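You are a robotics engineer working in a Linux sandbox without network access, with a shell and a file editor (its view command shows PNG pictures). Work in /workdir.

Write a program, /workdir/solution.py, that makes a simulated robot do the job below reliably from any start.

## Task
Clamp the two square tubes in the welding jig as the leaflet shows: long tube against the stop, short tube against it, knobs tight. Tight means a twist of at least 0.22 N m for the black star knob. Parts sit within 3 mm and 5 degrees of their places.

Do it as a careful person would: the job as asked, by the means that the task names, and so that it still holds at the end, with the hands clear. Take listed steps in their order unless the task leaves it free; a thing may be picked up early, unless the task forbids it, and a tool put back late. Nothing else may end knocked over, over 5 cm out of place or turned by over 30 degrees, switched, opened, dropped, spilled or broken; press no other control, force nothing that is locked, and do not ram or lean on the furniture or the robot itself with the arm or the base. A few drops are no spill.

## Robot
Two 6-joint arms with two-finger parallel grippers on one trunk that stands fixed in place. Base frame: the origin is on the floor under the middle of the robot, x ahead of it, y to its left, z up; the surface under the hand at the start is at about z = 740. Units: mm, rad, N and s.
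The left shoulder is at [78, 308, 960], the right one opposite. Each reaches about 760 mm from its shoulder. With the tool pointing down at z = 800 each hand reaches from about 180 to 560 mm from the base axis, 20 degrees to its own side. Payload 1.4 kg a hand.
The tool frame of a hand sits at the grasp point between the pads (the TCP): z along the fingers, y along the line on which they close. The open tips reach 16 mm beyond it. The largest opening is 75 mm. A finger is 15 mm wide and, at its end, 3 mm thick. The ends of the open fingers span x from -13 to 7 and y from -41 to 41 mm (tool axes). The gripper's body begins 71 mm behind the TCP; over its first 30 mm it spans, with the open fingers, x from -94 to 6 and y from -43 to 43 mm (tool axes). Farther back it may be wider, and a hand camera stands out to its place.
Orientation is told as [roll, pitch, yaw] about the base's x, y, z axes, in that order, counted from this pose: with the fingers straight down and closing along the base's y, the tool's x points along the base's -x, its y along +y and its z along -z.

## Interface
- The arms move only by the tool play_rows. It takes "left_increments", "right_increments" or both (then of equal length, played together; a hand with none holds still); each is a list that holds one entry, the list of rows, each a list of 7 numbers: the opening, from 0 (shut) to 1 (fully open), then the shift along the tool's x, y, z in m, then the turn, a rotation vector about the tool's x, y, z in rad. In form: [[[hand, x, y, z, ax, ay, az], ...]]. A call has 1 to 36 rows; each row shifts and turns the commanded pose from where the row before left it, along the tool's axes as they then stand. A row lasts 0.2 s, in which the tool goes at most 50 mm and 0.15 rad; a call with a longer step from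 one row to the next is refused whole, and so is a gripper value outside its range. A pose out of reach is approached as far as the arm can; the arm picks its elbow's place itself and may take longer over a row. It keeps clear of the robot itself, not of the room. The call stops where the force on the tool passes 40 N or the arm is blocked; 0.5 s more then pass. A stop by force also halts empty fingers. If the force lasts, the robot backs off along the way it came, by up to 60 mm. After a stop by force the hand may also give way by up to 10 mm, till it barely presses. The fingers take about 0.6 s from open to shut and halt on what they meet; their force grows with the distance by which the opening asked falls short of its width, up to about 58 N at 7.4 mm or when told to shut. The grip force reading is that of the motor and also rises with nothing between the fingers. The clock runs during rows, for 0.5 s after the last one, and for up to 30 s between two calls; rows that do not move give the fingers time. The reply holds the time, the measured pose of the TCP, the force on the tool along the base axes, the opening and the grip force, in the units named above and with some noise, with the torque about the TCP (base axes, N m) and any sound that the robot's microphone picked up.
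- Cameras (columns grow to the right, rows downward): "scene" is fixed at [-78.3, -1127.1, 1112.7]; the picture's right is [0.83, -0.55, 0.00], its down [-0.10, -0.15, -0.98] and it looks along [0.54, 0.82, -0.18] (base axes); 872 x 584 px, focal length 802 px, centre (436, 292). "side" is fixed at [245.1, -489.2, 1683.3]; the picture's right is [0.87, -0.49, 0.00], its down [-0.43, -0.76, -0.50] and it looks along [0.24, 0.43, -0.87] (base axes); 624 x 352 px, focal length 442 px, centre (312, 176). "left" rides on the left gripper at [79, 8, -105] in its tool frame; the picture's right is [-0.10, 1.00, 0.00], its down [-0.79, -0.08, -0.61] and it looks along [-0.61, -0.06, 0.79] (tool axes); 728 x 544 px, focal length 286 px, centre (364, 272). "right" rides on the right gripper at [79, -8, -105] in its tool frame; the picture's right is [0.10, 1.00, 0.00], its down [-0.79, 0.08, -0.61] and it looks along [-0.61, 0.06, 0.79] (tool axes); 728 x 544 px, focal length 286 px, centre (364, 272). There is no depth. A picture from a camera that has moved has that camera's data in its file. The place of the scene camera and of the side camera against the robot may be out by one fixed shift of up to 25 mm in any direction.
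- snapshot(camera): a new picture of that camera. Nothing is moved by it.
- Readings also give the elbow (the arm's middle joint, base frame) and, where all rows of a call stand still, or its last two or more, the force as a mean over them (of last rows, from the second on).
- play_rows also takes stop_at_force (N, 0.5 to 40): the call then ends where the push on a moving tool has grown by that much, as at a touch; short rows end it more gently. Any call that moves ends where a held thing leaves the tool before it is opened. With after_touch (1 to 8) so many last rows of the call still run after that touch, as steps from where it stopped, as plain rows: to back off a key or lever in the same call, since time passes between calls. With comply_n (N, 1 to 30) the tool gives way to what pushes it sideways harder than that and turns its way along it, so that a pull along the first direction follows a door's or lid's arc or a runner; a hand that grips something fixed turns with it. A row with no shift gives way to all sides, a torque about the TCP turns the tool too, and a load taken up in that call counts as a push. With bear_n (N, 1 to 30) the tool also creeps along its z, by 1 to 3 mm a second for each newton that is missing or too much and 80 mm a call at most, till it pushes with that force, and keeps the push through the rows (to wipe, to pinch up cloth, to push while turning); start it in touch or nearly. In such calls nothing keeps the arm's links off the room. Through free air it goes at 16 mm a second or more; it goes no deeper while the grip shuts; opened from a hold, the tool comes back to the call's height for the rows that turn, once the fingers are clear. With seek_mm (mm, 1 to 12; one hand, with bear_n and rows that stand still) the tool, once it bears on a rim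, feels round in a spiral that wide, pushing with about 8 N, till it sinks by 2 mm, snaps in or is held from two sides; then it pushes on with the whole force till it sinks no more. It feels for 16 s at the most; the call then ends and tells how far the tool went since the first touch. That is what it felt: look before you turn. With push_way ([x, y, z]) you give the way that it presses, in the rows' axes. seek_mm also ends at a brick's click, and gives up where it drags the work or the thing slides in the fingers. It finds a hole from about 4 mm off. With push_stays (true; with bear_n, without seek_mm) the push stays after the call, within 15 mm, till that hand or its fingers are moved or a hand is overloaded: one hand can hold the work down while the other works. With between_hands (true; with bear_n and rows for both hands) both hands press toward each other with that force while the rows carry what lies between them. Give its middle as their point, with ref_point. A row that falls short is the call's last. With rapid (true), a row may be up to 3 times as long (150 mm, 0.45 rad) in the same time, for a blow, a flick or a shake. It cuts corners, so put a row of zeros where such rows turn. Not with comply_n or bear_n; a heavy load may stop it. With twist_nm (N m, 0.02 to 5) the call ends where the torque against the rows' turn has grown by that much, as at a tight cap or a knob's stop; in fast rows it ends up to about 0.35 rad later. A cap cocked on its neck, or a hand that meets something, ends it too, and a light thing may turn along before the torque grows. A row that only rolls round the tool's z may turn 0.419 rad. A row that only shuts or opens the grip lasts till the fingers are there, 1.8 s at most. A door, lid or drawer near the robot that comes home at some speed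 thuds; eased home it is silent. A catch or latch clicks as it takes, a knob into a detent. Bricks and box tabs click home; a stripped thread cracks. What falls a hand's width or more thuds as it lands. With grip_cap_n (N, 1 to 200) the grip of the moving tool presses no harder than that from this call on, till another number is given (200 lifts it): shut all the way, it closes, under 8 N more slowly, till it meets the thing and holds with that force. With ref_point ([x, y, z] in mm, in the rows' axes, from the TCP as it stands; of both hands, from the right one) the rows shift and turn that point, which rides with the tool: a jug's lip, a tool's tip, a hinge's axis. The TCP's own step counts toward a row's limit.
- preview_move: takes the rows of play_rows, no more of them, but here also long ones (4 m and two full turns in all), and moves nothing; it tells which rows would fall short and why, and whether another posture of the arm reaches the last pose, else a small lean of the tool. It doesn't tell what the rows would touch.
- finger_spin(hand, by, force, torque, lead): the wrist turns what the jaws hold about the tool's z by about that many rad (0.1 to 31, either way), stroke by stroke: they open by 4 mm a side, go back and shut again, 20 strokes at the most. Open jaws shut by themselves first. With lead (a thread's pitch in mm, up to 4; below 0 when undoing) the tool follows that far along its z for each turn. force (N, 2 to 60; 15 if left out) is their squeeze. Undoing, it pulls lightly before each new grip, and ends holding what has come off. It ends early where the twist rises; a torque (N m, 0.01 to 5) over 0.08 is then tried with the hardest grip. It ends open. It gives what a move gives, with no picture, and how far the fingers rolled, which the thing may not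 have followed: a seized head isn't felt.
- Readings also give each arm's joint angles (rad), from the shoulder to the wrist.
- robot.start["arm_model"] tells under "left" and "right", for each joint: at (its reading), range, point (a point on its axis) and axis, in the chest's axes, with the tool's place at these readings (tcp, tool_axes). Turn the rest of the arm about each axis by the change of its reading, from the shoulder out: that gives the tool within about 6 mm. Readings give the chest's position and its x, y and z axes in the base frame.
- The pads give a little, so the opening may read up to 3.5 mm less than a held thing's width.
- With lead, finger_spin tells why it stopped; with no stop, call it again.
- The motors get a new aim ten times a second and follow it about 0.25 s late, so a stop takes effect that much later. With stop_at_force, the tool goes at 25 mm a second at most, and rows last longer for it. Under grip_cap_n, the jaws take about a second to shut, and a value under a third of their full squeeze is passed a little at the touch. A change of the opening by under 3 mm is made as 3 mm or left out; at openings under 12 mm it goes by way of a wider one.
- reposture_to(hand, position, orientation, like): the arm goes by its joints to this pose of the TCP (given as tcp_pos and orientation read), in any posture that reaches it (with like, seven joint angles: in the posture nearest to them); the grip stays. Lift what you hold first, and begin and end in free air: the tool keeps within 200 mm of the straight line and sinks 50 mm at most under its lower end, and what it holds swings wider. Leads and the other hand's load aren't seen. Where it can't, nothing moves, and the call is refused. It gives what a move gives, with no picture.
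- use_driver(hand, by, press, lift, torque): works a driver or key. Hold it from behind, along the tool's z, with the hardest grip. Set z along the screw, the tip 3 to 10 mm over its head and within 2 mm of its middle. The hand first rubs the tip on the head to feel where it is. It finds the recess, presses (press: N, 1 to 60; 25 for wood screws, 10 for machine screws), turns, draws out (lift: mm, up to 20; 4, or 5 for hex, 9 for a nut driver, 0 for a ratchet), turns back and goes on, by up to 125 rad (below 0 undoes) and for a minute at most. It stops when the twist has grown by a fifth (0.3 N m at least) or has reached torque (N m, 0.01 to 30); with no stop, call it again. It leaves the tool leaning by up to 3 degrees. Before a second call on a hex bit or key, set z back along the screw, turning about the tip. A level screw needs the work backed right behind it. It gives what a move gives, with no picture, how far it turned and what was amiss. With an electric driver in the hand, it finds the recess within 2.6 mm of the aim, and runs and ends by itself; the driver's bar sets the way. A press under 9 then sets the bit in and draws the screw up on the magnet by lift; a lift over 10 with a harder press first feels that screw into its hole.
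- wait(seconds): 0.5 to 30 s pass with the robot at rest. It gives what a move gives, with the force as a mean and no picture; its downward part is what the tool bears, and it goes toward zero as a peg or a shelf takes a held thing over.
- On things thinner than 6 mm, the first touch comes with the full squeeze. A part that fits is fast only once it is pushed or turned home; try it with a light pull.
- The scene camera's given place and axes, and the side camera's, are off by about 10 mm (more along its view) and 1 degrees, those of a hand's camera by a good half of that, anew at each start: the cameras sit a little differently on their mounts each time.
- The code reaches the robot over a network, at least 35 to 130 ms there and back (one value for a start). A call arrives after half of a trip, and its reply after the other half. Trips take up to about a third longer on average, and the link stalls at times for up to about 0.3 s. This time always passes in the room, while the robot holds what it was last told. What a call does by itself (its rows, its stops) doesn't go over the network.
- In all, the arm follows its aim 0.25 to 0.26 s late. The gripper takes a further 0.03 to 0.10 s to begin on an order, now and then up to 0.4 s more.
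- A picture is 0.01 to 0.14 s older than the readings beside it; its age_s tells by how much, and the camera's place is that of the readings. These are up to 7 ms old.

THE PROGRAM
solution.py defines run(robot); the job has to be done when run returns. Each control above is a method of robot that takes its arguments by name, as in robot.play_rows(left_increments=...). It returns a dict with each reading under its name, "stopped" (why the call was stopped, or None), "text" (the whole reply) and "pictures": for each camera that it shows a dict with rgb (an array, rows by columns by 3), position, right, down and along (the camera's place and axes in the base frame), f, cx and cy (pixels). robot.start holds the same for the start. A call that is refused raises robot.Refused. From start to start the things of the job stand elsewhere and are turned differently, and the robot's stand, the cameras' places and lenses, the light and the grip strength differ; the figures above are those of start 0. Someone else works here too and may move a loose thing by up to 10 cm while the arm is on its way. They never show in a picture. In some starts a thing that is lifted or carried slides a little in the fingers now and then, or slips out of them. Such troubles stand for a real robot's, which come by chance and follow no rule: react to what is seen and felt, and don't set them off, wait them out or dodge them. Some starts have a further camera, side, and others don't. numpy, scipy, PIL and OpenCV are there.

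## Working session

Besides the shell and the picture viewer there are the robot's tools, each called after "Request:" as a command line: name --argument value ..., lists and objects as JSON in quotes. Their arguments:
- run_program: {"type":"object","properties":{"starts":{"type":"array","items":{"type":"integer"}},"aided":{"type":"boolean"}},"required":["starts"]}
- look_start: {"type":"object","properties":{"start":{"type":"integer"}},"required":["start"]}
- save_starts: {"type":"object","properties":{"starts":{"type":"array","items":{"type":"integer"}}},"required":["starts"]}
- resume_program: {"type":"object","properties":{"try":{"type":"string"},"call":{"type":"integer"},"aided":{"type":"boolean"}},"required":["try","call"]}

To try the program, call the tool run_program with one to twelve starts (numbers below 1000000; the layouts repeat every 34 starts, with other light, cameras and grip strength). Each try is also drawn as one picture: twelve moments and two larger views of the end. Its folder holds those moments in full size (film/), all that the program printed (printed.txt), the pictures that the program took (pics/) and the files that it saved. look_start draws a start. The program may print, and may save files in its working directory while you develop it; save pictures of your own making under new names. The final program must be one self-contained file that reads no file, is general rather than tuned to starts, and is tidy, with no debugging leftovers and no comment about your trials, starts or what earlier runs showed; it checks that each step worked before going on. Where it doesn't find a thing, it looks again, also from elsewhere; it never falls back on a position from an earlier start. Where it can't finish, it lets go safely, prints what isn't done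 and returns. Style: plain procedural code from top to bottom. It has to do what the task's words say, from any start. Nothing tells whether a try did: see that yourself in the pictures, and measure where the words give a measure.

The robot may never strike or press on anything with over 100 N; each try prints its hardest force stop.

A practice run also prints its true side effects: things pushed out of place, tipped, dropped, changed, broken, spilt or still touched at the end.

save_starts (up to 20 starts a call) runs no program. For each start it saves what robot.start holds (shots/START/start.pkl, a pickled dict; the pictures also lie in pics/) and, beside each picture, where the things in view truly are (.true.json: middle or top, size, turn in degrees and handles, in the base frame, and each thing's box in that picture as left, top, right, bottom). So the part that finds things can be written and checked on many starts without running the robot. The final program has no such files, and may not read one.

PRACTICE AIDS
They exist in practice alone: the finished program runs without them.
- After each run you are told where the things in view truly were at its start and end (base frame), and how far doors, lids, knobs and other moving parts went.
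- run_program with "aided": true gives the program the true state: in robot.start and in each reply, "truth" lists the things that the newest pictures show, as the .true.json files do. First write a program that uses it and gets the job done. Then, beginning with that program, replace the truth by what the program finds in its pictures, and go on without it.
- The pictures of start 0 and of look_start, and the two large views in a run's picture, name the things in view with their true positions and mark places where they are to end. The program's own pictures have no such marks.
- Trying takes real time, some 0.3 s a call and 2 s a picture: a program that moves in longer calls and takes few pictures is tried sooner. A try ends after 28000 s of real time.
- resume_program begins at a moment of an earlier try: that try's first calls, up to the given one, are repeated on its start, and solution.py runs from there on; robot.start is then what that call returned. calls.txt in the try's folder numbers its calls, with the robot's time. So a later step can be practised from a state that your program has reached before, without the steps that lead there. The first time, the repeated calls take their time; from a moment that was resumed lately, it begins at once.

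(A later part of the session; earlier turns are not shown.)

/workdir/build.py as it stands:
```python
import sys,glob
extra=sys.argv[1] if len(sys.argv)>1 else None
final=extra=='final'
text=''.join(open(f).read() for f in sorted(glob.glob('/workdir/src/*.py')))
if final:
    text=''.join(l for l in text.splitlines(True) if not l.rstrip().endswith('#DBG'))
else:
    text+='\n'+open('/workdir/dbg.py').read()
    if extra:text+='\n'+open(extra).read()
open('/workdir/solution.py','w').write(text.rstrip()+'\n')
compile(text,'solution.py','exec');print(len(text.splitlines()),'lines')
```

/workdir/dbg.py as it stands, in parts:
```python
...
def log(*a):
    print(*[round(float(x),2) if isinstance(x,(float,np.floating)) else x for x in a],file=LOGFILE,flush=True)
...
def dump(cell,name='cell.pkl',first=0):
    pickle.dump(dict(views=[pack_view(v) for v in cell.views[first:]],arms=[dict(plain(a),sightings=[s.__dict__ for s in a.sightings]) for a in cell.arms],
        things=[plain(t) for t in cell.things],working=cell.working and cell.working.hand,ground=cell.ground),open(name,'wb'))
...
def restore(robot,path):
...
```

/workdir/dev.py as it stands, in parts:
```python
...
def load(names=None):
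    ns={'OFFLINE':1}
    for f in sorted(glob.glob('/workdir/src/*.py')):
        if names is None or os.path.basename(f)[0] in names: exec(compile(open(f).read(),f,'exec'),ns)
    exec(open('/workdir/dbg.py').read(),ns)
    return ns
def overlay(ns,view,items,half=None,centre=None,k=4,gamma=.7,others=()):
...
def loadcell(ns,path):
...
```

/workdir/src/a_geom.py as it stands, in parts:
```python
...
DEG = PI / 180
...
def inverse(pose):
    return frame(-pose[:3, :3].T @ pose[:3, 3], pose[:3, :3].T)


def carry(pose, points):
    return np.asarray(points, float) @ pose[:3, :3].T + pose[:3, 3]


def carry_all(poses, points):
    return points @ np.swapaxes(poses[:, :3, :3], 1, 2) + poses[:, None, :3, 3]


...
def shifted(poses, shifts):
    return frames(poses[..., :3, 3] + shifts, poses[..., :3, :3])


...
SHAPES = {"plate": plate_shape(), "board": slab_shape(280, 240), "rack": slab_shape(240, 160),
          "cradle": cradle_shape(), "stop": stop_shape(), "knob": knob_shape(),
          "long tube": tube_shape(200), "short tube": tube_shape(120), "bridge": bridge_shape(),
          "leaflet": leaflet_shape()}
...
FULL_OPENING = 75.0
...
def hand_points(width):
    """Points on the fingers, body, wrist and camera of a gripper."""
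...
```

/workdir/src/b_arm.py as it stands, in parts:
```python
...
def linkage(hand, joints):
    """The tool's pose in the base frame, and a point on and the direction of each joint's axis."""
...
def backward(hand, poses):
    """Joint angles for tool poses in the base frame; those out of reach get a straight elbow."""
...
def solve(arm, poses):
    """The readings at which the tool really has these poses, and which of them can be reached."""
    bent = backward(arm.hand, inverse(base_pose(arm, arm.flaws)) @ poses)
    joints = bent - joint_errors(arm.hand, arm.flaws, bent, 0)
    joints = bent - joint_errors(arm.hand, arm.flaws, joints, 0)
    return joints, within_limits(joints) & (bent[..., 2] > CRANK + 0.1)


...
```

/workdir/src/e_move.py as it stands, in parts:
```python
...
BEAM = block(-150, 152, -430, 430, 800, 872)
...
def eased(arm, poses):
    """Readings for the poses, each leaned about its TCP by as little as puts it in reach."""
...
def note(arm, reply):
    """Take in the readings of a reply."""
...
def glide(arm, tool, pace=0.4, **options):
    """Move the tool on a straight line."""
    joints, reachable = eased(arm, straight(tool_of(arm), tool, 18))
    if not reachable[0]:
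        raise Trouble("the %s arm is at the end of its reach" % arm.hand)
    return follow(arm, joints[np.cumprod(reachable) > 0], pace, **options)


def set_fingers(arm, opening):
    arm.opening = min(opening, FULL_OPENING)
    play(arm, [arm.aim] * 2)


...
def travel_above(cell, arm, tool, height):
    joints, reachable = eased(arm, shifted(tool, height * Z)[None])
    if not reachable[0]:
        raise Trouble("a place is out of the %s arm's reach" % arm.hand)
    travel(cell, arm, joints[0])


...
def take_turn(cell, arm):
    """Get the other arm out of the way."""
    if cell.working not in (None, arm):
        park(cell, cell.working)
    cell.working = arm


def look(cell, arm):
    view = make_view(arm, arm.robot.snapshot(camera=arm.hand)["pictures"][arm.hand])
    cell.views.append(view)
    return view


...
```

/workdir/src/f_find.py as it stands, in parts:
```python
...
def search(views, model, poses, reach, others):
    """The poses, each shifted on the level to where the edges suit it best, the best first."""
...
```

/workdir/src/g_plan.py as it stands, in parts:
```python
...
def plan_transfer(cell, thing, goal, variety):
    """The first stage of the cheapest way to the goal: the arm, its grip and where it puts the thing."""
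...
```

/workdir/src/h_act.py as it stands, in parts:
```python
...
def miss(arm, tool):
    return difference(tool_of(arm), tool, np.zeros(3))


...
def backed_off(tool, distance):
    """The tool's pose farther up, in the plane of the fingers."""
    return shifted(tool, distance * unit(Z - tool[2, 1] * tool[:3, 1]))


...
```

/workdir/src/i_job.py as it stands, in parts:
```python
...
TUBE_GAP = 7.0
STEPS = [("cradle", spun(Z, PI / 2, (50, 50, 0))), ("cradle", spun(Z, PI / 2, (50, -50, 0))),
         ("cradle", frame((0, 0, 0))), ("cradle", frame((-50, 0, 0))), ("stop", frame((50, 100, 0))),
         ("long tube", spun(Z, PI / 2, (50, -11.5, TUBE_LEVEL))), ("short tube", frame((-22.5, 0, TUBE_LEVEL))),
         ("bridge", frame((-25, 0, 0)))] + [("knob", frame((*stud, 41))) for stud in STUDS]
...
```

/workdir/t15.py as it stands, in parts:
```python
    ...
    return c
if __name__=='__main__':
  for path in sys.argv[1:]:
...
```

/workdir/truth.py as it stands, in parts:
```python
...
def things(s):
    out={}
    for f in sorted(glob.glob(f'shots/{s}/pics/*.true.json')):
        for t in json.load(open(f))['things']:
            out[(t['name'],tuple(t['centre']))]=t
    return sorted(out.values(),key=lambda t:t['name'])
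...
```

```bash
cd /workdir && cat > t20.py <<'EOF'
from dev import *
import re
ns=load();globals().update(ns)
out,qr=pickle.load(open('runs/021_start30/prev.pkl','rb'))
import collections
print(collections.Counter(re.sub(r'[-\d.,]+','',t.split('(')[1].split(';')[0]) if '(' in t else t for p,t in out))
free=[];hit=[];lastok=[]
for p,t in out:
    m=re.search(r'\(row (\d+): ([^;]*)',t)
    k=int(m.group(1)) if m else 37
    free+=list(p[1:k][::-1][:9:2])
    if m and 'body' in m.group(2):hit.append(p[k]);lastok.append(p[k-1])
free,hit,lastok=map(np.array,(free,hit,lastok))
pickle.dump((free,hit,lastok),open('body.pkl','wb'))
def segd(P,a,b):
    d=(b-a)[:,None];t=np.clip(((P-a[:,None])*d).sum(-1)/(d*d).sum(-1),0,1);return np.linalg.norm(P-a[:,None]-t[...,None]*d,axis=-1)
hp=hand_points(75.0);cam=hp[hp[:,0]>60];body=hp[hp[:,0]<=60]
def feats(q):
    tool,piv,_=linkage('left',q);o={}
    for n,pts in(('cam',cam),('body',body)):
        P=carry_all(tool,pts)
        lo,hi=BEAM.corners.min(0),BEAM.corners.max(0)
        o[n+'-beam']=np.linalg.norm(np.maximum(np.maximum(lo-P,P-hi),0),axis=-1).min(1)
        o[n+'-upper']=segd(P,piv[:,1],piv[:,2]).min(1)
        o[n+'-fore']=segd(P,piv[:,2]+ (piv[:,3]-piv[:,2])*0,piv[:,2]+(piv[:,3]-piv[:,2])*.6).min(1)
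        o[n+'-base']=segd(P,piv[:,0]-[0,0,90],piv[:,0]).min(1)
        o[n+'-rbase']=segd(P,piv[:,0]*[1,-1,1]-[0,0,90],piv[:,0]*[1,-1,1]).min(1)
    return o
if __name__=='__main__':
    F,H=feats(free),feats(hit);print(len(free),len(hit))
    left=np.ones(len(hit),bool)
    for k in F:
        lim=np.percentile(F[k],[0,.3,1,3]);print(k,lim,'hits below',[(H[k]<l).sum() for l in lim])
    print(np.c_[tuple(H.values())][::4].round())
EOF
python3 t20.py
```

```text
Counter({'every row is in reach': 772, "row : the arm would meet the robot's body": 125, 'row : the arm would meet the other arm': 3})
4500 125
cam-beam [ 0.    0.    2.32 20.1 ] hits below [np.int64(0), np.int64(0), np.int64(24), np.int64(41)]
cam-upper [40.64 49.67 65.92 88.18] hits below [np.int64(3), np.int64(8), np.int64(9), np.int64(16)]
cam-fore [ 80.61  91.32 100.94 108.87] hits below [np.int64(0), np.int64(0), np.int64(1), np.int64(2)]
cam-base [ 57.53  73.85  93.37 115.78] hits below [np.int64(3), np.int64(8), np.int64(8), np.int64(13)]
cam-rbase [ 63.71 125.64 168.01 213.14] hits below [np.int64(1), np.int64(5), np.int64(10), np.int64(16)]
body-beam [ 0.   0.   2.8 12.4] hits below [np.int64(0), np.int64(0), np.int64(55), np.int64(87)]
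body-upper [43.29 55.53 72.17 97.99] hits below [np.int64(5), np.int64(8), np.int64(9), np.int64(11)]
body-fore [49.5  52.58 54.72 58.38] hits below [np.int64(0), np.int64(0), np.int64(0), np.int64(0)]
body-base [ 59.87  71.99  89.64 113.67] hits below [np.int64(5), np.int64(8), np.int64(9), np.int64(14)]
body-rbase [ 55.31  89.77 122.46 166.42] hits below [np.int64(1), np.int64(5), np.int64(16), np.int64(27)]
[[ 92. 126. 213. 141. 558.   1.  44.  76.  63. 612.]
 [115. 177. 187. 194. 660.   0. 143. 100. 141. 683.]
 [  5. 223. 249. 211. 389.  86. 193. 115. 222. 365.]
 [ 42. 159. 156. 194. 376.   5. 203.  86. 205. 348.]
 [ 59. 262. 182. 325. 324.   7. 236.  98. 395. 152.]
 [ 36. 351. 238. 398. 154.   4. 260. 129. 335. 186.]
 [ 80. 239. 164. 333. 334.   0. 221.  84. 377. 158.]
 [127. 198. 184. 221. 557.   6. 159.  80. 162. 387.]
 [  0. 336. 216. 492. 131.  35. 263. 122. 489. 121.]
 [189.  76. 104. 130. 536.  45.  40.  69.  59. 370.]
 [  0. 340. 253. 355. 233.  29. 224. 134. 265. 313.]
 [  0. 223. 231. 216. 352.  46. 201. 101. 203. 332.]
 [ 20. 181. 242. 169. 732.   2. 122. 102. 103. 561.]
 [ 98. 129. 161. 150. 555.   2. 138.  91. 141. 385.]
 [142. 309. 182. 420. 234.   0. 255. 110. 369.  86.]
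 [ 30.  49. 192.  63. 496.   0. 127. 103. 145. 394.]
 [  0. 283. 213. 310. 251.  38. 227.  80. 286. 214.]
 [206. 177. 131. 207. 743.  51.  42.  65.  56. 651.]
 [  0. 263. 226. 264. 330.  73. 237. 114. 301. 285.]
 [ 82. 134. 141. 183. 431.   0. 218.  87. 229. 294.]
 [ 71. 144. 143. 187. 425.   0. 221.  93. 238. 250.]
 [ 47. 411. 262. 471. 197.   0. 277. 132. 420. 115.]
 [ 83. 218. 261. 192. 570.   6. 169.  88. 159. 429.]
 [117. 222. 127. 394. 323.   0. 207.  65. 341. 160.]
 [111. 279. 163. 423. 277.   0. 257. 114. 407. 110.]
 [  8. 158. 225. 144. 473.  90. 175. 116. 207. 424.]
 [ 94. 152. 143. 200. 384.   0. 222.  84. 283. 229.]
 [ 98. 109. 150. 141. 439.   0. 198.  89. 209. 337.]
 [ 62. 119. 150. 146. 468.   7. 209.  90. 205. 387.]
 [  0. 192. 211. 198. 384.   1. 221. 123. 270. 262.]
 [114. 208. 149. 236. 511.   0. 184. 106. 175. 369.]
 [180. 267. 172. 441. 357.   4. 210.  66. 370. 192.]]
```

```bash
cd /workdir && cat > t21.py <<'EOF'
from t20 import *
F,H=feats(free),feats(hit)
def bad(D):return (np.minimum(D['cam-beam'],D['body-beam'])<12)|(np.minimum(D['cam-upper'],D['body-upper'])<65)|(np.minimum(D['cam-base'],D['body-base'])<75)|(np.minimum(D['cam-rbase'],D['body-rbase'])<75)
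m=~bad(H);print(m.sum(),bad(F).mean());print(list(H))
for q,f in zip(hit[m],np.c_[tuple(H.values())][m]):
    t,piv,_=linkage('left',q);print(f.round(),'tcp',t[:3,3].round(),'cam',carry(t,[85,0,-113]).round(),'wrist',piv[4].round(),'elb',piv[2].round())
print(np.sort(np.minimum(H['cam-beam'],H['body-beam'])).round()[50:115])
EOF
python3 t21.py
```

```text
Counter({'every row is in reach': 772, "row : the arm would meet the robot's body": 125, 'row : the arm would meet the other arm': 3})
0 0.06111111111111111
['cam-beam', 'cam-upper', 'cam-fore', 'cam-base', 'cam-rbase', 'body-beam', 'body-upper', 'body-fore', 'body-base', 'body-rbase']
[ 0.  0.  0.  0.  0.  0.  0.  0.  0.  0.  0.  1.  1.  2.  2.  2.  2.  2.  2.  2.  2.  3.  3.  3.  3.  3.  3.  4.  4.  4.  4.  4.  4.  4.  4.  4.  5.  5.  5.  5.  5.  6.  6.  6.  6.  6.  6.  6.  6.  6.  7.  7.  7.  7.
  7.  7.  7.  8.  8.  8.  8.  9. 10. 10. 18.]
```

```bash
cd /workdir && cat truth.py | head -30; cat > t22.py <<'EOF'
from truth import things
import numpy as np
rows=[]
for s in range(34):
    T=things(s);pl=np.array([t for t in T if 'plate' in t['name']][0]['centre'])
    for t in T:
        if any(k in t['name'] for k in('leaflet','plate','board','rack')):continue
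        c=np.array(t['centre']);d=min(np.hypot(c[0]-60,c[1]-y) for y in(300,-300))
        y=300*np.sign(c[1]);b=np.degrees(np.arctan2(c[1]-y,c[0]-60))
        rows.append((round(d),s,t['name'],c.tolist(),'yaw-bearing %.0f'%((t['yaw']-b+90)%180-90),t['tilt']))
rows=sorted(set((r[0],r[1],r[2],tuple(r[3]),r[4],r[5]) for r in rows),reverse=True)
for r in rows[:26]:print(r)
print();
for r in rows[-6:]:print(r)
print([tuple(int(x) for x in [t for t in things(s) if 'plate' in t['name']][0]['centre'][:2]) for s in range(34)])
EOF
python3 t22.py
```

```text
import json,glob
def things(s):
    out={}
    for f in sorted(glob.glob(f'shots/{s}/pics/*.true.json')):
        for t in json.load(open(f))['things']:
            out[(t['name'],tuple(t['centre']))]=t
    return sorted(out.values(),key=lambda t:t['name'])
if __name__=='__main__':
  for s in range(34):
    print('---',s, 'side' if glob.glob(f'shots/{s}/pics/*side.png') else '')
    for t in things(s):
        ex={k:v for k,v in t.items() if k not in('name','centre','size','yaw','tilt','foot_top_z','box')}
        print('  ',t['name'].split()[-1],*[int(c) for c in t['centre']],'y',int(t['yaw']),'t',t['tilt'],*[int(c) for c in t['foot_top_z']],ex or '',end=' |')
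    print()
(732, 28, 'orange end stop', (792.0, 288.0, 765.0), 'yaw-bearing 3', 0)
(696, 0, 'orange end stop', (754.0, 242.0, 765.0), 'yaw-bearing 31', 0)
(667, 18, 'orange end stop', (724.0, 238.0, 765.0), 'yaw-bearing -19', 0)
(666, 23, 'blue tube cradle', (713.0, 430.0, 760.0), 'yaw-bearing -61', 0)
(654, 0, 'long square tube', (714.0, -324.0, 752.0), 'yaw-bearing -75', 90)
(647, 4, 'orange end stop', (706.0, 337.0, 765.0), 'yaw-bearing -5', 0)
(641, 5, 'long square tube', (682.0, -144.0, 764.0), 'yaw-bearing 53', 13)
(640, 5, 'orange end stop', (687.0, 430.0, 751.0), 'yaw-bearing 80', 90)
(635, 6, 'orange end stop', (688.0, 393.0, 751.0), 'yaw-bearing 80', 90)
(625, 6, 'long square tube', (681.0, -229.0, 765.0), 'yaw-bearing -33', 8)
(614, 28, 'long square tube', (673.0, -258.0, 765.0), 'yaw-bearing 39', 9)
(605, 3, 'orange end stop', (665.0, 302.0, 765.0), 'yaw-bearing -33', 0)
(603, 23, 'long square tube', (632.0, -109.0, 765.0), 'yaw-bearing 4', 8)
(594, 1, 'blue tube cradle', (651.0, 358.0, 760.0), 'yaw-bearing -85', 0)
(591, 25, 'orange end stop', (646.0, 375.0, 765.0), 'yaw-bearing -85', 0)
(590, 23, 'orange end stop', (640.0, 410.0, 752.0), 'yaw-bearing 76', 90)
(590, 15, 'long square tube', (620.0, -115.0, 770.0), 'yaw-bearing 72', 0)
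(590, 2, 'long square tube', (620.0, -115.0, 770.0), 'yaw-bearing 72', 0)
(586, 18, 'long square tube', (645.0, -330.0, 764.0), 'yaw-bearing -49', 9)
(583, 16, 'blue tube cradle', (625.0, 442.0, 760.0), 'yaw-bearing 52', 0)
(576, 19, 'long square tube', (620.0, -165.0, 770.0), 'yaw-bearing 76', 0)
(575, 12, 'long square tube', (627.0, -204.0, 770.0), 'yaw-bearing 78', 0)
(570, 11, 'long square tube', (616.0, -176.0, 770.0), 'yaw-bearing 76', 0)
(568, 21, 'long square tube', (594.0, -107.0, 764.0), 'yaw-bearing 22', 8)
(568, 12, 'blue tube cradle', (606.0, 458.0, 760.0), 'yaw-bearing 2', 0)
(567, 27, 'blue tube cradle', (611.0, 434.0, 760.0), 'yaw-bearing 70', 0)

(199, 10, 'blue tube cradle', (237.0, 392.0, 760.0), 'yaw-bearing 80', 0)
(195, 8, 'black star knob', (233.0, -210.0, 772.0), 'yaw-bearing -52', 0)
(180, 31, 'black star knob', (229.0, -237.0, 754.0), 'yaw-bearing -25', 0)
(174, 31, 'black star knob', (233.0, -315.0, 757.0), 'yaw-bearing 86', 90)
(155, 26, 'black star knob', (206.0, -248.0, 756.0), 'yaw-bearing 61', 12)
(154, 8, 'blue tube cradle', (208.0, 343.0, 760.0), 'yaw-bearing 31', 0)
[(540, -20), (490, 30), (540, 180), (440, 30), (490, 80), (540, 130), (540, 80), (490, -20), (390, 30), (440, 30), (440, 80), (540, 130), (540, 80), (440, 30), (540, 80), (540, 180), (440, 130), (390, 130), (490, -20), (540, 130), (440, 130), (440, 180), (440, 180), (490, 130), (440, 180), (440, 80), (390, 130), (440, 80), (540, 30), (490, 130), (440, 80), (440, 30), (390, 180), (440, -20)]
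```

```bash
cd /workdir && awk '/^long tube/{p=1} /inf direct/{p=0} p' runs/020_start0/log.txt | cut -c1-170 | sed 's/  */ /g'; sed -n 400,414p runs/020_start0/calls.txt | tr '\n' ';'; ls runs/020_start0/pics | grep png | tail -30 | tr '\n' ' '
```

```text
long tube right 17.31 direct 25 tilt [-35.96 23.84] [ 176.4 -306.89 -13.11] 1.59
 refit long tube 0.72 217 [-1.16 -0.69 -0.72 -0.13 1.79 0.19]
 at grip [ -9.15 0.07 -17.28 -0.22 1.93 0.11] [ 3.4 -0.3 -1.4] slant 28.0
 closed [ -9.15 0.07 -17.28 -0.22 1.93 0.11] 44.0 [ 3.4 -0.3 -1.4] 0.1
 stopped: stopped in row 6 (right hand): the arm was blocked (hand on something outside); the commanded pose is now the measured one []
SETBACK the long tube was not gripped as meant
== checkpoint 411 stage t 649.9 663.8 views 154 cpu 81.07
 cand long tube [ 185.25 -300.09] score 0.65 890 tint 1.35 [ 181.77 -306.56 -16.62] 1.87
long tube right 18.37 direct 25 tilt [-35.62 28.73] [ 181.77 -306.56 -12.48] 1.87
 refit long tube 0.61 203 [-10.04 0.61 -0.38 -1.25 2.47 -0.74]
 at grip [-0.24 0.38 1.57 0.07 0.09 -0.06] [-1.3 0. -0.2] slant 34.0
 closed [ 4.47 0.36 11.63 0.29 -1.5 -0.26] 0.0 [-1.8 0.1 2.2] 44.2
SETBACK the long tube was not gripped as meant
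== checkpoint 426 stage t 649.9 702.6 views 159 cpu 94.48
 cand long tube [ 211.74 -295.95] score 0.78 943 tint 1.19 [ 209.66 -297.38 -15.85] 2.09
long tube right 19.04 direct 25 tilt [-35.76 24.37] [ 209.66 -297.38 -12.69] 2.09
 refit long tube 0.67 197 [-0.97 -0.95 -0.48 -1.8 1.62 -0.89]
 at grip [-0.55 -1.37 -2.57 0.02 -1.81 0.25] [-3.7 -1. 1.1] slant 28.0
 closed [ 1.03 1.03 5.78 0.12 -2.57 0.43] 0.0 [-3.5 -1.2 -0.1] 43.4
SETBACK the long tube was not gripped as meant
== checkpoint 444 stage t 649.9 741.1 views 164 cpu 107.16
 cand long tube [ 223.69 -300.83] score 0.64 952 tint 1.15 [ 229.13 -299.3 -15.72] 2.65
400 634.3 s play_rows;401 634.4 s snapshot;402 649.9 s play_rows;403 653.8 s play_rows;404 653.9 s snapshot;405 655.3 s play_rows;406 656.8 s play_rows;407 658.0 s play_rows;408 659.2 s play_rows;409 660.4 s play_rows;410 661.4 s play_rows;411 663.8 s play_rows;412 667.0 s play_rows;413 667.0 s snapshot;414 670.7 s play_rows;363_left.png 366_left.png 369_left.png 380_left.png 382_left.png 391_left.png 402_left.png 404_left.png 406_left.png 408_left.png 415_left.png 426_left.png 428_left.png 435_left.png 446_left.png 449_right.png 459_right.png 461_right.png 463_right.png 465_right.png 467_right.png 475_right.png 477_right.png 479_right.png 481_right.png 483_right.png 494_right.png 496_right.png 498_right.png 500_right.png 
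```

```bash
cd /workdir && cat > x6.py <<'EOF'
def run(robot):
    cell=restore(robot,'/workdir/runs/020_start0/state401.pkl');note(cell.working,robot.start)
    kind,goal=STEPS[5];thing=[t for t in cell.things if t.kind==kind][0]
    plan=plan_transfer(cell,thing,shifted(goal,-TUBE_GAP*goal[:3,0]),0);arm=plan.arm
    log('pose',thing.pose,'tool',plan.tool,'grip',inverse(thing.pose)@plan.tool,solve(arm,plan.tool[None]),arm.flaws[3:21]/DEG)
    def st(tag,tool):
        v=look(cell,arm);log(tag,miss(arm,tool)*[1,1,1,57,57,57],'q',arm.joints,'aim-q',(backward(arm.hand,arm.aim)-arm.joints)*1000,'F',arm.force,arm.width)
    try:
        take_turn(cell,arm);arm.opening=FULL_OPENING
        travel_above(cell,arm,backed_off(plan.tool,40),10);st('above',plan.tool)
        arm.opening=44
        for d in (30,20,10,5,0,0,0):
            t=backed_off(plan.tool,d);log('want',eased(arm,t[None]));glide(arm,t);st('d%d'%d,t)
        for w in (36,30,0):
            set_fingers(arm,w);st('w%d'%w,t)
    except Trouble as t:print('TROUBLE',t)
    finally:dump(cell)
EOF
python3 build.py x6.py
```

```text
1856 lines
```

Request:
resume_program --try "020_start0" --call 401

```text
start 0: the program ran to its end; ended at 671 s after 23 calls; force stops 0; side effects: none; picture: runs/022_start0/film.png
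truly, at the start (base frame, mm): fixture plate middle [540.0, -20.0, 781.0], turned -90.0 degrees; blue tube cradle middle [446.0, 432.0, 760.0], turned 145.0 degrees; blue tube cradle middle [440.0, 200.0, 762.0], turned -90.0 degrees; blue tube cradle middle [520.0, 280.0, 762.0], turned -90.0 degrees; blue tube cradle middle [520.0, 200.0, 762.0], turned -90.0 degrees; orange end stop middle [754.0, 242.0, 765.0], turned -154.0 degrees; long square tube middle [714.0, -324.0, 752.0], turned 103.0 degrees; short square tube middle [559.0, -319.0, 770.0], turned -93.0 degrees; red clamp bridge middle [505.0, -282.0, 778.0], turned 81.0 degrees; black star knob middle [385.0, -284.0, 772.0], turned -124.0 degrees; black star knob middle [521.0, -415.0, 772.0], turned 81.0 degrees; tube board middle [514.0, -316.0, 749.0], turned -93.0 degrees; locator rack middle [520.0, 240.0, 749.0], turned -90.0 degrees
truly, at the end (base frame, mm): fixture plate middle [540.0, -20.0, 781.0], turned -90.0 degrees; blue tube cradle middle [590.0, -70.0, 770.0], turned 91.0 degrees; blue tube cradle middle [490.0, -20.0, 770.0], turned 0.0 degrees; blue tube cradle middle [590.0, 30.0, 770.0], turned -91.0 degrees; blue tube cradle middle [540.0, -20.0, 770.0], turned -179.0 degrees; orange end stop middle [590.0, 80.0, 775.0], turned 162.0 degrees; long square tube middle [724.0, -321.0, 752.0], turned 105.0 degrees; short square tube middle [559.0, -319.0, 770.0], turned -93.0 degrees; red clamp bridge middle [505.0, -282.0, 778.0], turned 81.0 degrees; black star knob middle [385.0, -284.0, 772.0], turned -124.0 degrees; black star knob middle [521.0, -415.0, 772.0], turned 81.0 degrees; tube board middle [514.0, -316.0, 749.0], turned -93.0 degrees; leaflet middle [898.0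, -17.0, 873.0], turned -86.0 degrees; locator rack middle [520.0, 240.0, 749.0], turned -90.0 degrees
```

```bash
cd /workdir && cat runs/022_start0/log.txt | sed 's/  */ /g' | cut -c1-250; cat > t23.py <<'EOF'
from dev import *
ns=load();globals().update(ns)
c=loadcell(ns,sys.argv[1]+'/cell.pkl');t=[t for t in c.things if t.kind=='long tube'][0]
ims=[overlay(ns,c.views[int(k)],[(SHAPES[t.kind],t.pose)],k=1) for k in sys.argv[2:]]
cv2.imwrite('o.png',np.vstack([np.hstack(ims[:2]),np.hstack(ims[2:4])]))
EOF
python3 t23.py runs/022_start0 0 2 7 10
```

```text
pose [[ -0.22 -0.98 -0.03 176.4 ]
 [ 0.98 -0.22 -0.01 -306.89]
 [ 0. -0.03 1. -13.11]
 [ 0. 0. 0. 1. ]] tool [[ -0.16 0.79 0.59 156.22]
 [ 0.79 0.46 -0.4 -237.69]
 [ -0.59 0.4 -0.7 1.54]
 [ 0. 0. 0. 1. ]] grip [[ 0.81 0.28 -0.52 71.95]
 [ 0. -0.88 -0.47 4.23]
 [-0.59 0.38 -0.71 14.74]
 [ 0. 0. 0. 1. ]] (array([[ 0.13, 1.43, 0.5 , 0.65, -0.49, -1.18]]), array([ True])) [ 0.29 -0.7 -1.93 0.9 -0.78 -5.4 -0.51 1.86 0.02 0.04 0.18 0.9 -0.06 -0.01 0.02 -0.04 -0.04 -0.05]
above [-14.47 -4.42 50.24 0.25 -0.38 0.37] q [ 0.12 1.2 0.78 0.59 -0.48 -1.18] aim-q [ -1.46 15.76 -13.86 4.28 -5.96 -1.94] F [ 0.2 0.3 -0.8] 75.0
want (array([[ 0.12, 1.27, 0.73, 0.58, -0.48, -1.18]]), array([ True]))
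d30 [-1.1 1.45 1.91 0.17 0.15 -0.12] q [ 0.12 1.26 0.73 0.59 -0.48 -1.18] aim-q [-2.75 9.14 -1.67 -8.4 -3.54 1.21] F [1.3 0.4 1. ] 44.0
want (array([[ 0.12, 1.31, 0.67, 0.6 , -0.48, -1.18]]), array([ True]))
d20 [-2.57 0.76 0.35 -0.07 0.19 0.27] q [ 0.12 1.3 0.71 0.58 -0.48 -1.17] aim-q [ 0.58 17.55 -23.1 11.84 -4.47 0.34] F [ 0.3 -0.7 -0.1] 44.0
want (array([[ 0.12, 1.37, 0.6 , 0.62, -0.49, -1.18]]), array([ True]))
d10 [-2.4 -0.15 -0.37 0.14 0.33 -0.12] q [ 0.12 1.35 0.62 0.61 -0.49 -1.19] aim-q [ 1.51 13.46 -15.17 4.65 -4.36 -0.18] F [ 2.6 0.8 -0.4] 44.0
want (array([[ 0.12, 1.4 , 0.56, 0.63, -0.49, -1.18]]), array([ True]))
d5 [ -2.31 -0.56 -12.14 0.06 1.04 -0.08] q [ 0.12 1.43 0.52 0.65 -0.48 -1.18] aim-q [ 2.09 -15.77 20.09 -8.46 -5.04 3.99] F [ 4.2 0.2 -0.4] 44.0
want (array([[ 0.13, 1.43, 0.5 , 0.65, -0.49, -1.18]]), array([ True]))
d0 [ -3.37 -2.74 -12.29 -0.06 1.61 -0.26] q [ 0.12 1.49 0.42 0.7 -0.49 -1.19] aim-q [ 3.78 -40.64 49.55 -36.23 -4.44 3.8 ] F [ 1.5 0.8 -0.3] 44.0
want (array([[ 0.13, 1.43, 0.5 , 0.65, -0.49, -1.18]]), array([ True]))
d0 [ 3.21 -0.05 8.07 0.06 -0.93 0.22] q [ 0.13 1.41 0.51 0.63 -0.49 -1.18] aim-q [ 2.03 3.51 -4.35 4.78 -4.95 -0.62] F [-3.1 -0.7 0.3] 44.0
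want (array([[ 0.13, 1.43, 0.5 , 0.65, -0.49, -1.18]]), array([ True]))
d0 [ 1.9 -0.3 6.83 0.02 -1.33 -0.31] q [ 0.13 1.39 0.57 0.6 -0.49 -1.19] aim-q [ 1.06 29.48 -40.47 31.36 -0.25 -0.4 ] F [-2.4 -0.5 0.1] 44.0
w36 [ 3.25 0.61 4.66 0.11 -1.18 -0.28] q [ 0.13 1.42 0.52 0.63 -0.49 -1.19] aim-q [ 0.3 1.1 10.67 5.43 -1.46 1.08] F [-0.7 0.3 0.4] 36.0
w30 [ 6.58 1.09 4.77 0.16 -1.64 -0.41] q [ 0.13 1.45 0.46 0.65 -0.49 -1.19] aim-q [ -0.15 -31.27 73.11 -17.6 0.26 3.51] F [3.9 0.9 0.2] 30.0
w0 [ 5.48 0.55 13.01 0.25 -2.06 -0.51] q [ 0.13 1.4 0.53 0.62 -0.49 -1.19] aim-q [ 0.36 20.13 -2.92 13.82 0.51 5.08] F [-4.9 -0.9 0.5] 0.0
```

View /workdir/o.png

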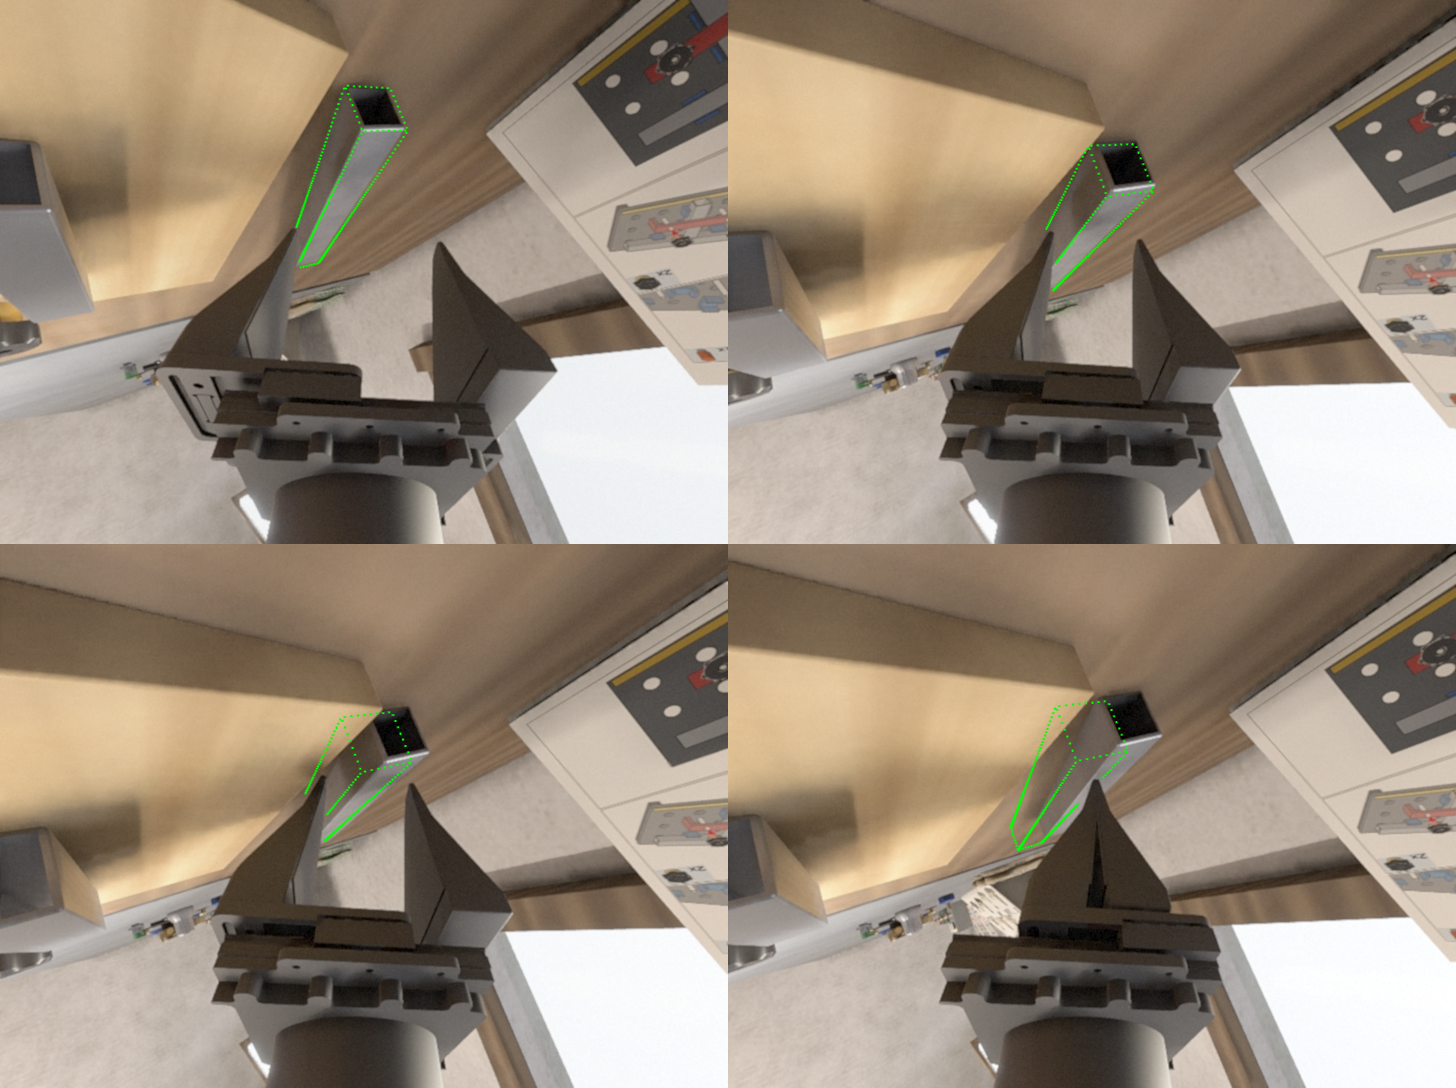

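```bash
cd /workdir && awk '/checkpoint 115/{p=1} /checkpoint 338/{p=0} p' runs/020_start0/log.txt | grep -E "^cradle|in hand|touch off|stage|seated" | sed 's/  */ /g; s/width.*//; s/\] \[.*/]/' | cut -c1-100 | head -75
```

```text
== checkpoint 115 stage t 196.1 82.1 views 52 cpu 34.83
cradle left 2.48 direct 22 tilt [-28.04 -0.1 ]
 in hand None 0.8 99 [ 0.63 -0.06 0.61 0.01 2.27 -0.31] 
 stage -11.0 [ 0.22 -0.54 14.78 -0.18 -0.16 -0. ]
 in hand None 0.79 104 [ 0.06 -0.08 -0.13 0.12 0.33 -0.35] 
 in hand 15.42 0.78 105 [ 0.49 -0.05 -0.88 -0.21 0.14 -0.22] 
 touch off [ 0.42 0.87 15.85 -0.35 0.29 0.69]
 stage -11.0 [ 0.93 0.49 15.88 -0.03 -0.16 0.01]
 in hand None 0.78 104 [-0.01 -0.02 0.11 -0.04 -0.1 -0.25] 
 in hand 15.26 0.79 104 [-0.14 -0.04 0.23 -0.05 0.04 -0.1 ] 
 touch off [ 2. 0.64 16.04 -0.2 -0.24 0.32]
 stage -11.0 [-0.33 -0.4 14.86 0.04 -0. 0.05]
 in hand None 0.81 104 [ 0.34 0.03 -0.49 -0.4 0.16 0.25] 
 in hand 15.47 0.76 107 [-0.26 -0.07 -2.12 -0.17 2.76 -0.11] 
 touch off [-2.45 -0.37 15.98 0.64 2.89 0.29]
 stage -11.0 [-2.21 0.71 16.17 0.25 0.68 -0.1 ]
 in hand None 0.75 107 [ 0.26 -0.11 -0.32 0.06 0.6 -0.38] 
 in hand 15.49 0.75 106 [-0.09 -0.1 0.2 -0.1 0.02 -0.17] 
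 touch off [-2.83 -0.11 16.13 0.03 1.24 0.3 ]
 stage -11.0 [-2.67 1.22 16.64 0.23 0.87 -0.11]
 in hand None 0.77 108 [ 0.45 -0.09 -0.59 0.18 0.18 -0.32] 
 in hand 15.25 0.76 107 [-0.38 -0.01 0.68 0.08 0.23 -0. ] 
 touch off [-2.73 0.01 16.17 -0.14 1.27 -0.01]
 stage -11.0 [ 1.36 -1.21 16.93 -0.27 -0.38 0.08]
 in hand None 0.69 106 [-0.38 0.04 0.11 -0.24 -1.05 -0.12] 
 in hand 15.42 0.73 103 [-0.28 0.01 2.78 -0.2 -2.41 0.46] 
 touch off [ 7.67 -2.36 16.02 0.1 -3.94 0.07]
 stage -11.0 [-0.12 -1.09 14.72 0.29 0.11 -0.29]
 in hand None 0.76 105 [ 0.65 0.02 -0.87 -0.32 0.25 0.25] 
 in hand 15.61 0.75 105 [-0.09 -0.04 -2.05 -0.08 2.42 -0.12] 
 touch off [-2.56 -0.44 16.1 0.77 2.77 -0.22]
 stage -11.0 [-2.62 0.68 16.21 0.03 0.64 0.1 ]
 in hand None 0.76 108 [ 0.31 -0.1 -0.54 0.05 0.55 -0.34] 
 in hand 15.29 0.75 107 [-0.27 -0.08 0.51 -0.03 0.08 -0.09] 
 touch off [-2.82 -0.1 16.2 -0.25 1.24 0.35]
 stage -11.0 [ 1.09 -0.71 16.74 -0.35 -0.5 -0.09]
 in hand None 0.66 105 [-0.36 0.02 0.24 0.21 -1.08 -0.22] 
 in hand 15.17 0.73 103 [-0.35 0.04 2.62 0.13 -2.24 0.3 ] 
 touch off [ 7.74 -1.15 15.99 -0.73 -3.85 -0.27]
 stage -11.0 [-0.24 -0.39 13.66 -0.15 0.01 -0.19]
 stage -7.0 [-0.38 -0.68 9.04 0.01 -0.1 -0.15]
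 stage -3.0 [-0.29 -0.35 3.94 0. -0.1 -0.15]
 stage 1.0 [-0.48 -0.24 0.82 -0.08 -0.22 -0.1 ]
 stage 5.0 [-0.46 -0.55 0.45 -0.08 -0.23 -0.11]
 seated after 10 0.45
cradle left 2.85 direct 22 tilt [-44.01 -0.23]
 in hand None 0.69 111 [ 0.45 0.04 0.37 -0.16 1.77 -0.16] 
 stage -11.0 [ 1.4 -0.94 15.29 -0.16 -0.37 0.18]
 in hand None 0.74 111 [ 0.09 0.03 -0.22 -0.1 0.94 -0.11] 
 in hand 15.82 0.73 112 [ 0.67 0.1 -1.26 -0.09 0.24 -0.1 ] 
 touch off [ 0.81 -0.3 15.91 -0.2 0.74 0.5 ]
 stage -11.0 [-1.64 0.09 13.91 0.47 -0.18 0.05]
 stage -7.0 [-1.74 -0.04 13.52 0.5 -0.12 0.18]
 in hand None 0.68 111 [-0.25 -0.02 0.33 -0.23 -1.44 -0.19] 
 in hand 15.46 0.7 109 [ 1.15 -0.04 -2.11 -0.01 -2.01 0.1 ] 
 touch off [-3.21 -0.12 15.73 0.53 -3.54 0.34]
 stage -11.0 [-1.96 0.09 17.07 0.62 0.15 -0.14]
 in hand None 0.65 114 [ 0.11 0.08 0.02 0.06 0.91 -0.05] 
 in hand 15.61 0.63 114 [ 0.11 0.1 0.95 0.14 -0.38 -0.75] 
 touch off [-1.23 0.26 16.14 -0.12 0.67 0.31]
 stage -11.0 [ 0.19 -2.29 16.48 -0.22 -0.44 0.03]
 in hand None 0.68 113 [-0.41 0.02 -0.07 -0.02 0.61 -0.2 ] 
 in hand 15.83 0.65 113 [ 0.15 -0.05 1.67 0.02 -1.67 -0.11] 
 touch off [ 4.59 -1.18 16.08 -0.46 -1.57 0.33]
 stage -11.0 [-0.64 -0.04 15. 0.14 -0.3 0.09]
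 in hand None 0.65 113 [-0.18 -0.12 0.35 0.13 -0.41 -0.28] 
 in hand 15.84 0.68 112 [-0.56 -0.03 -1.2 -0.02 1.46 -0.03] 
 touch off [-0.49 0.76 15.87 -0.08 0.74 0.27]
 stage -11.0 [ 1.9 -1.81 16.12 -0.21 -0.52 0.27]
 in hand None 0.64 112 [ 0.01 0.02 -0.05 -0.17 0.22 0.32] 
 in hand 15.47 0.66 112 [-0.58 -0.03 1.05 -0.1 1.78 0.29] 
 touch off [ 5.03 -1.75 15.98 0.45 1.32 -0. ]
 stage -11.0 [ 0.37 0.41 14.69 -0.03 -0.1 -0.08]
 in hand None 0.68 111 [-0.18 -0.08 0.06 0.37 0.81 -0.45] 
 in hand 15.8 0.61 111 [ 0.79 -0.06 -1.64 0.21 -3.39 0.46] 
```

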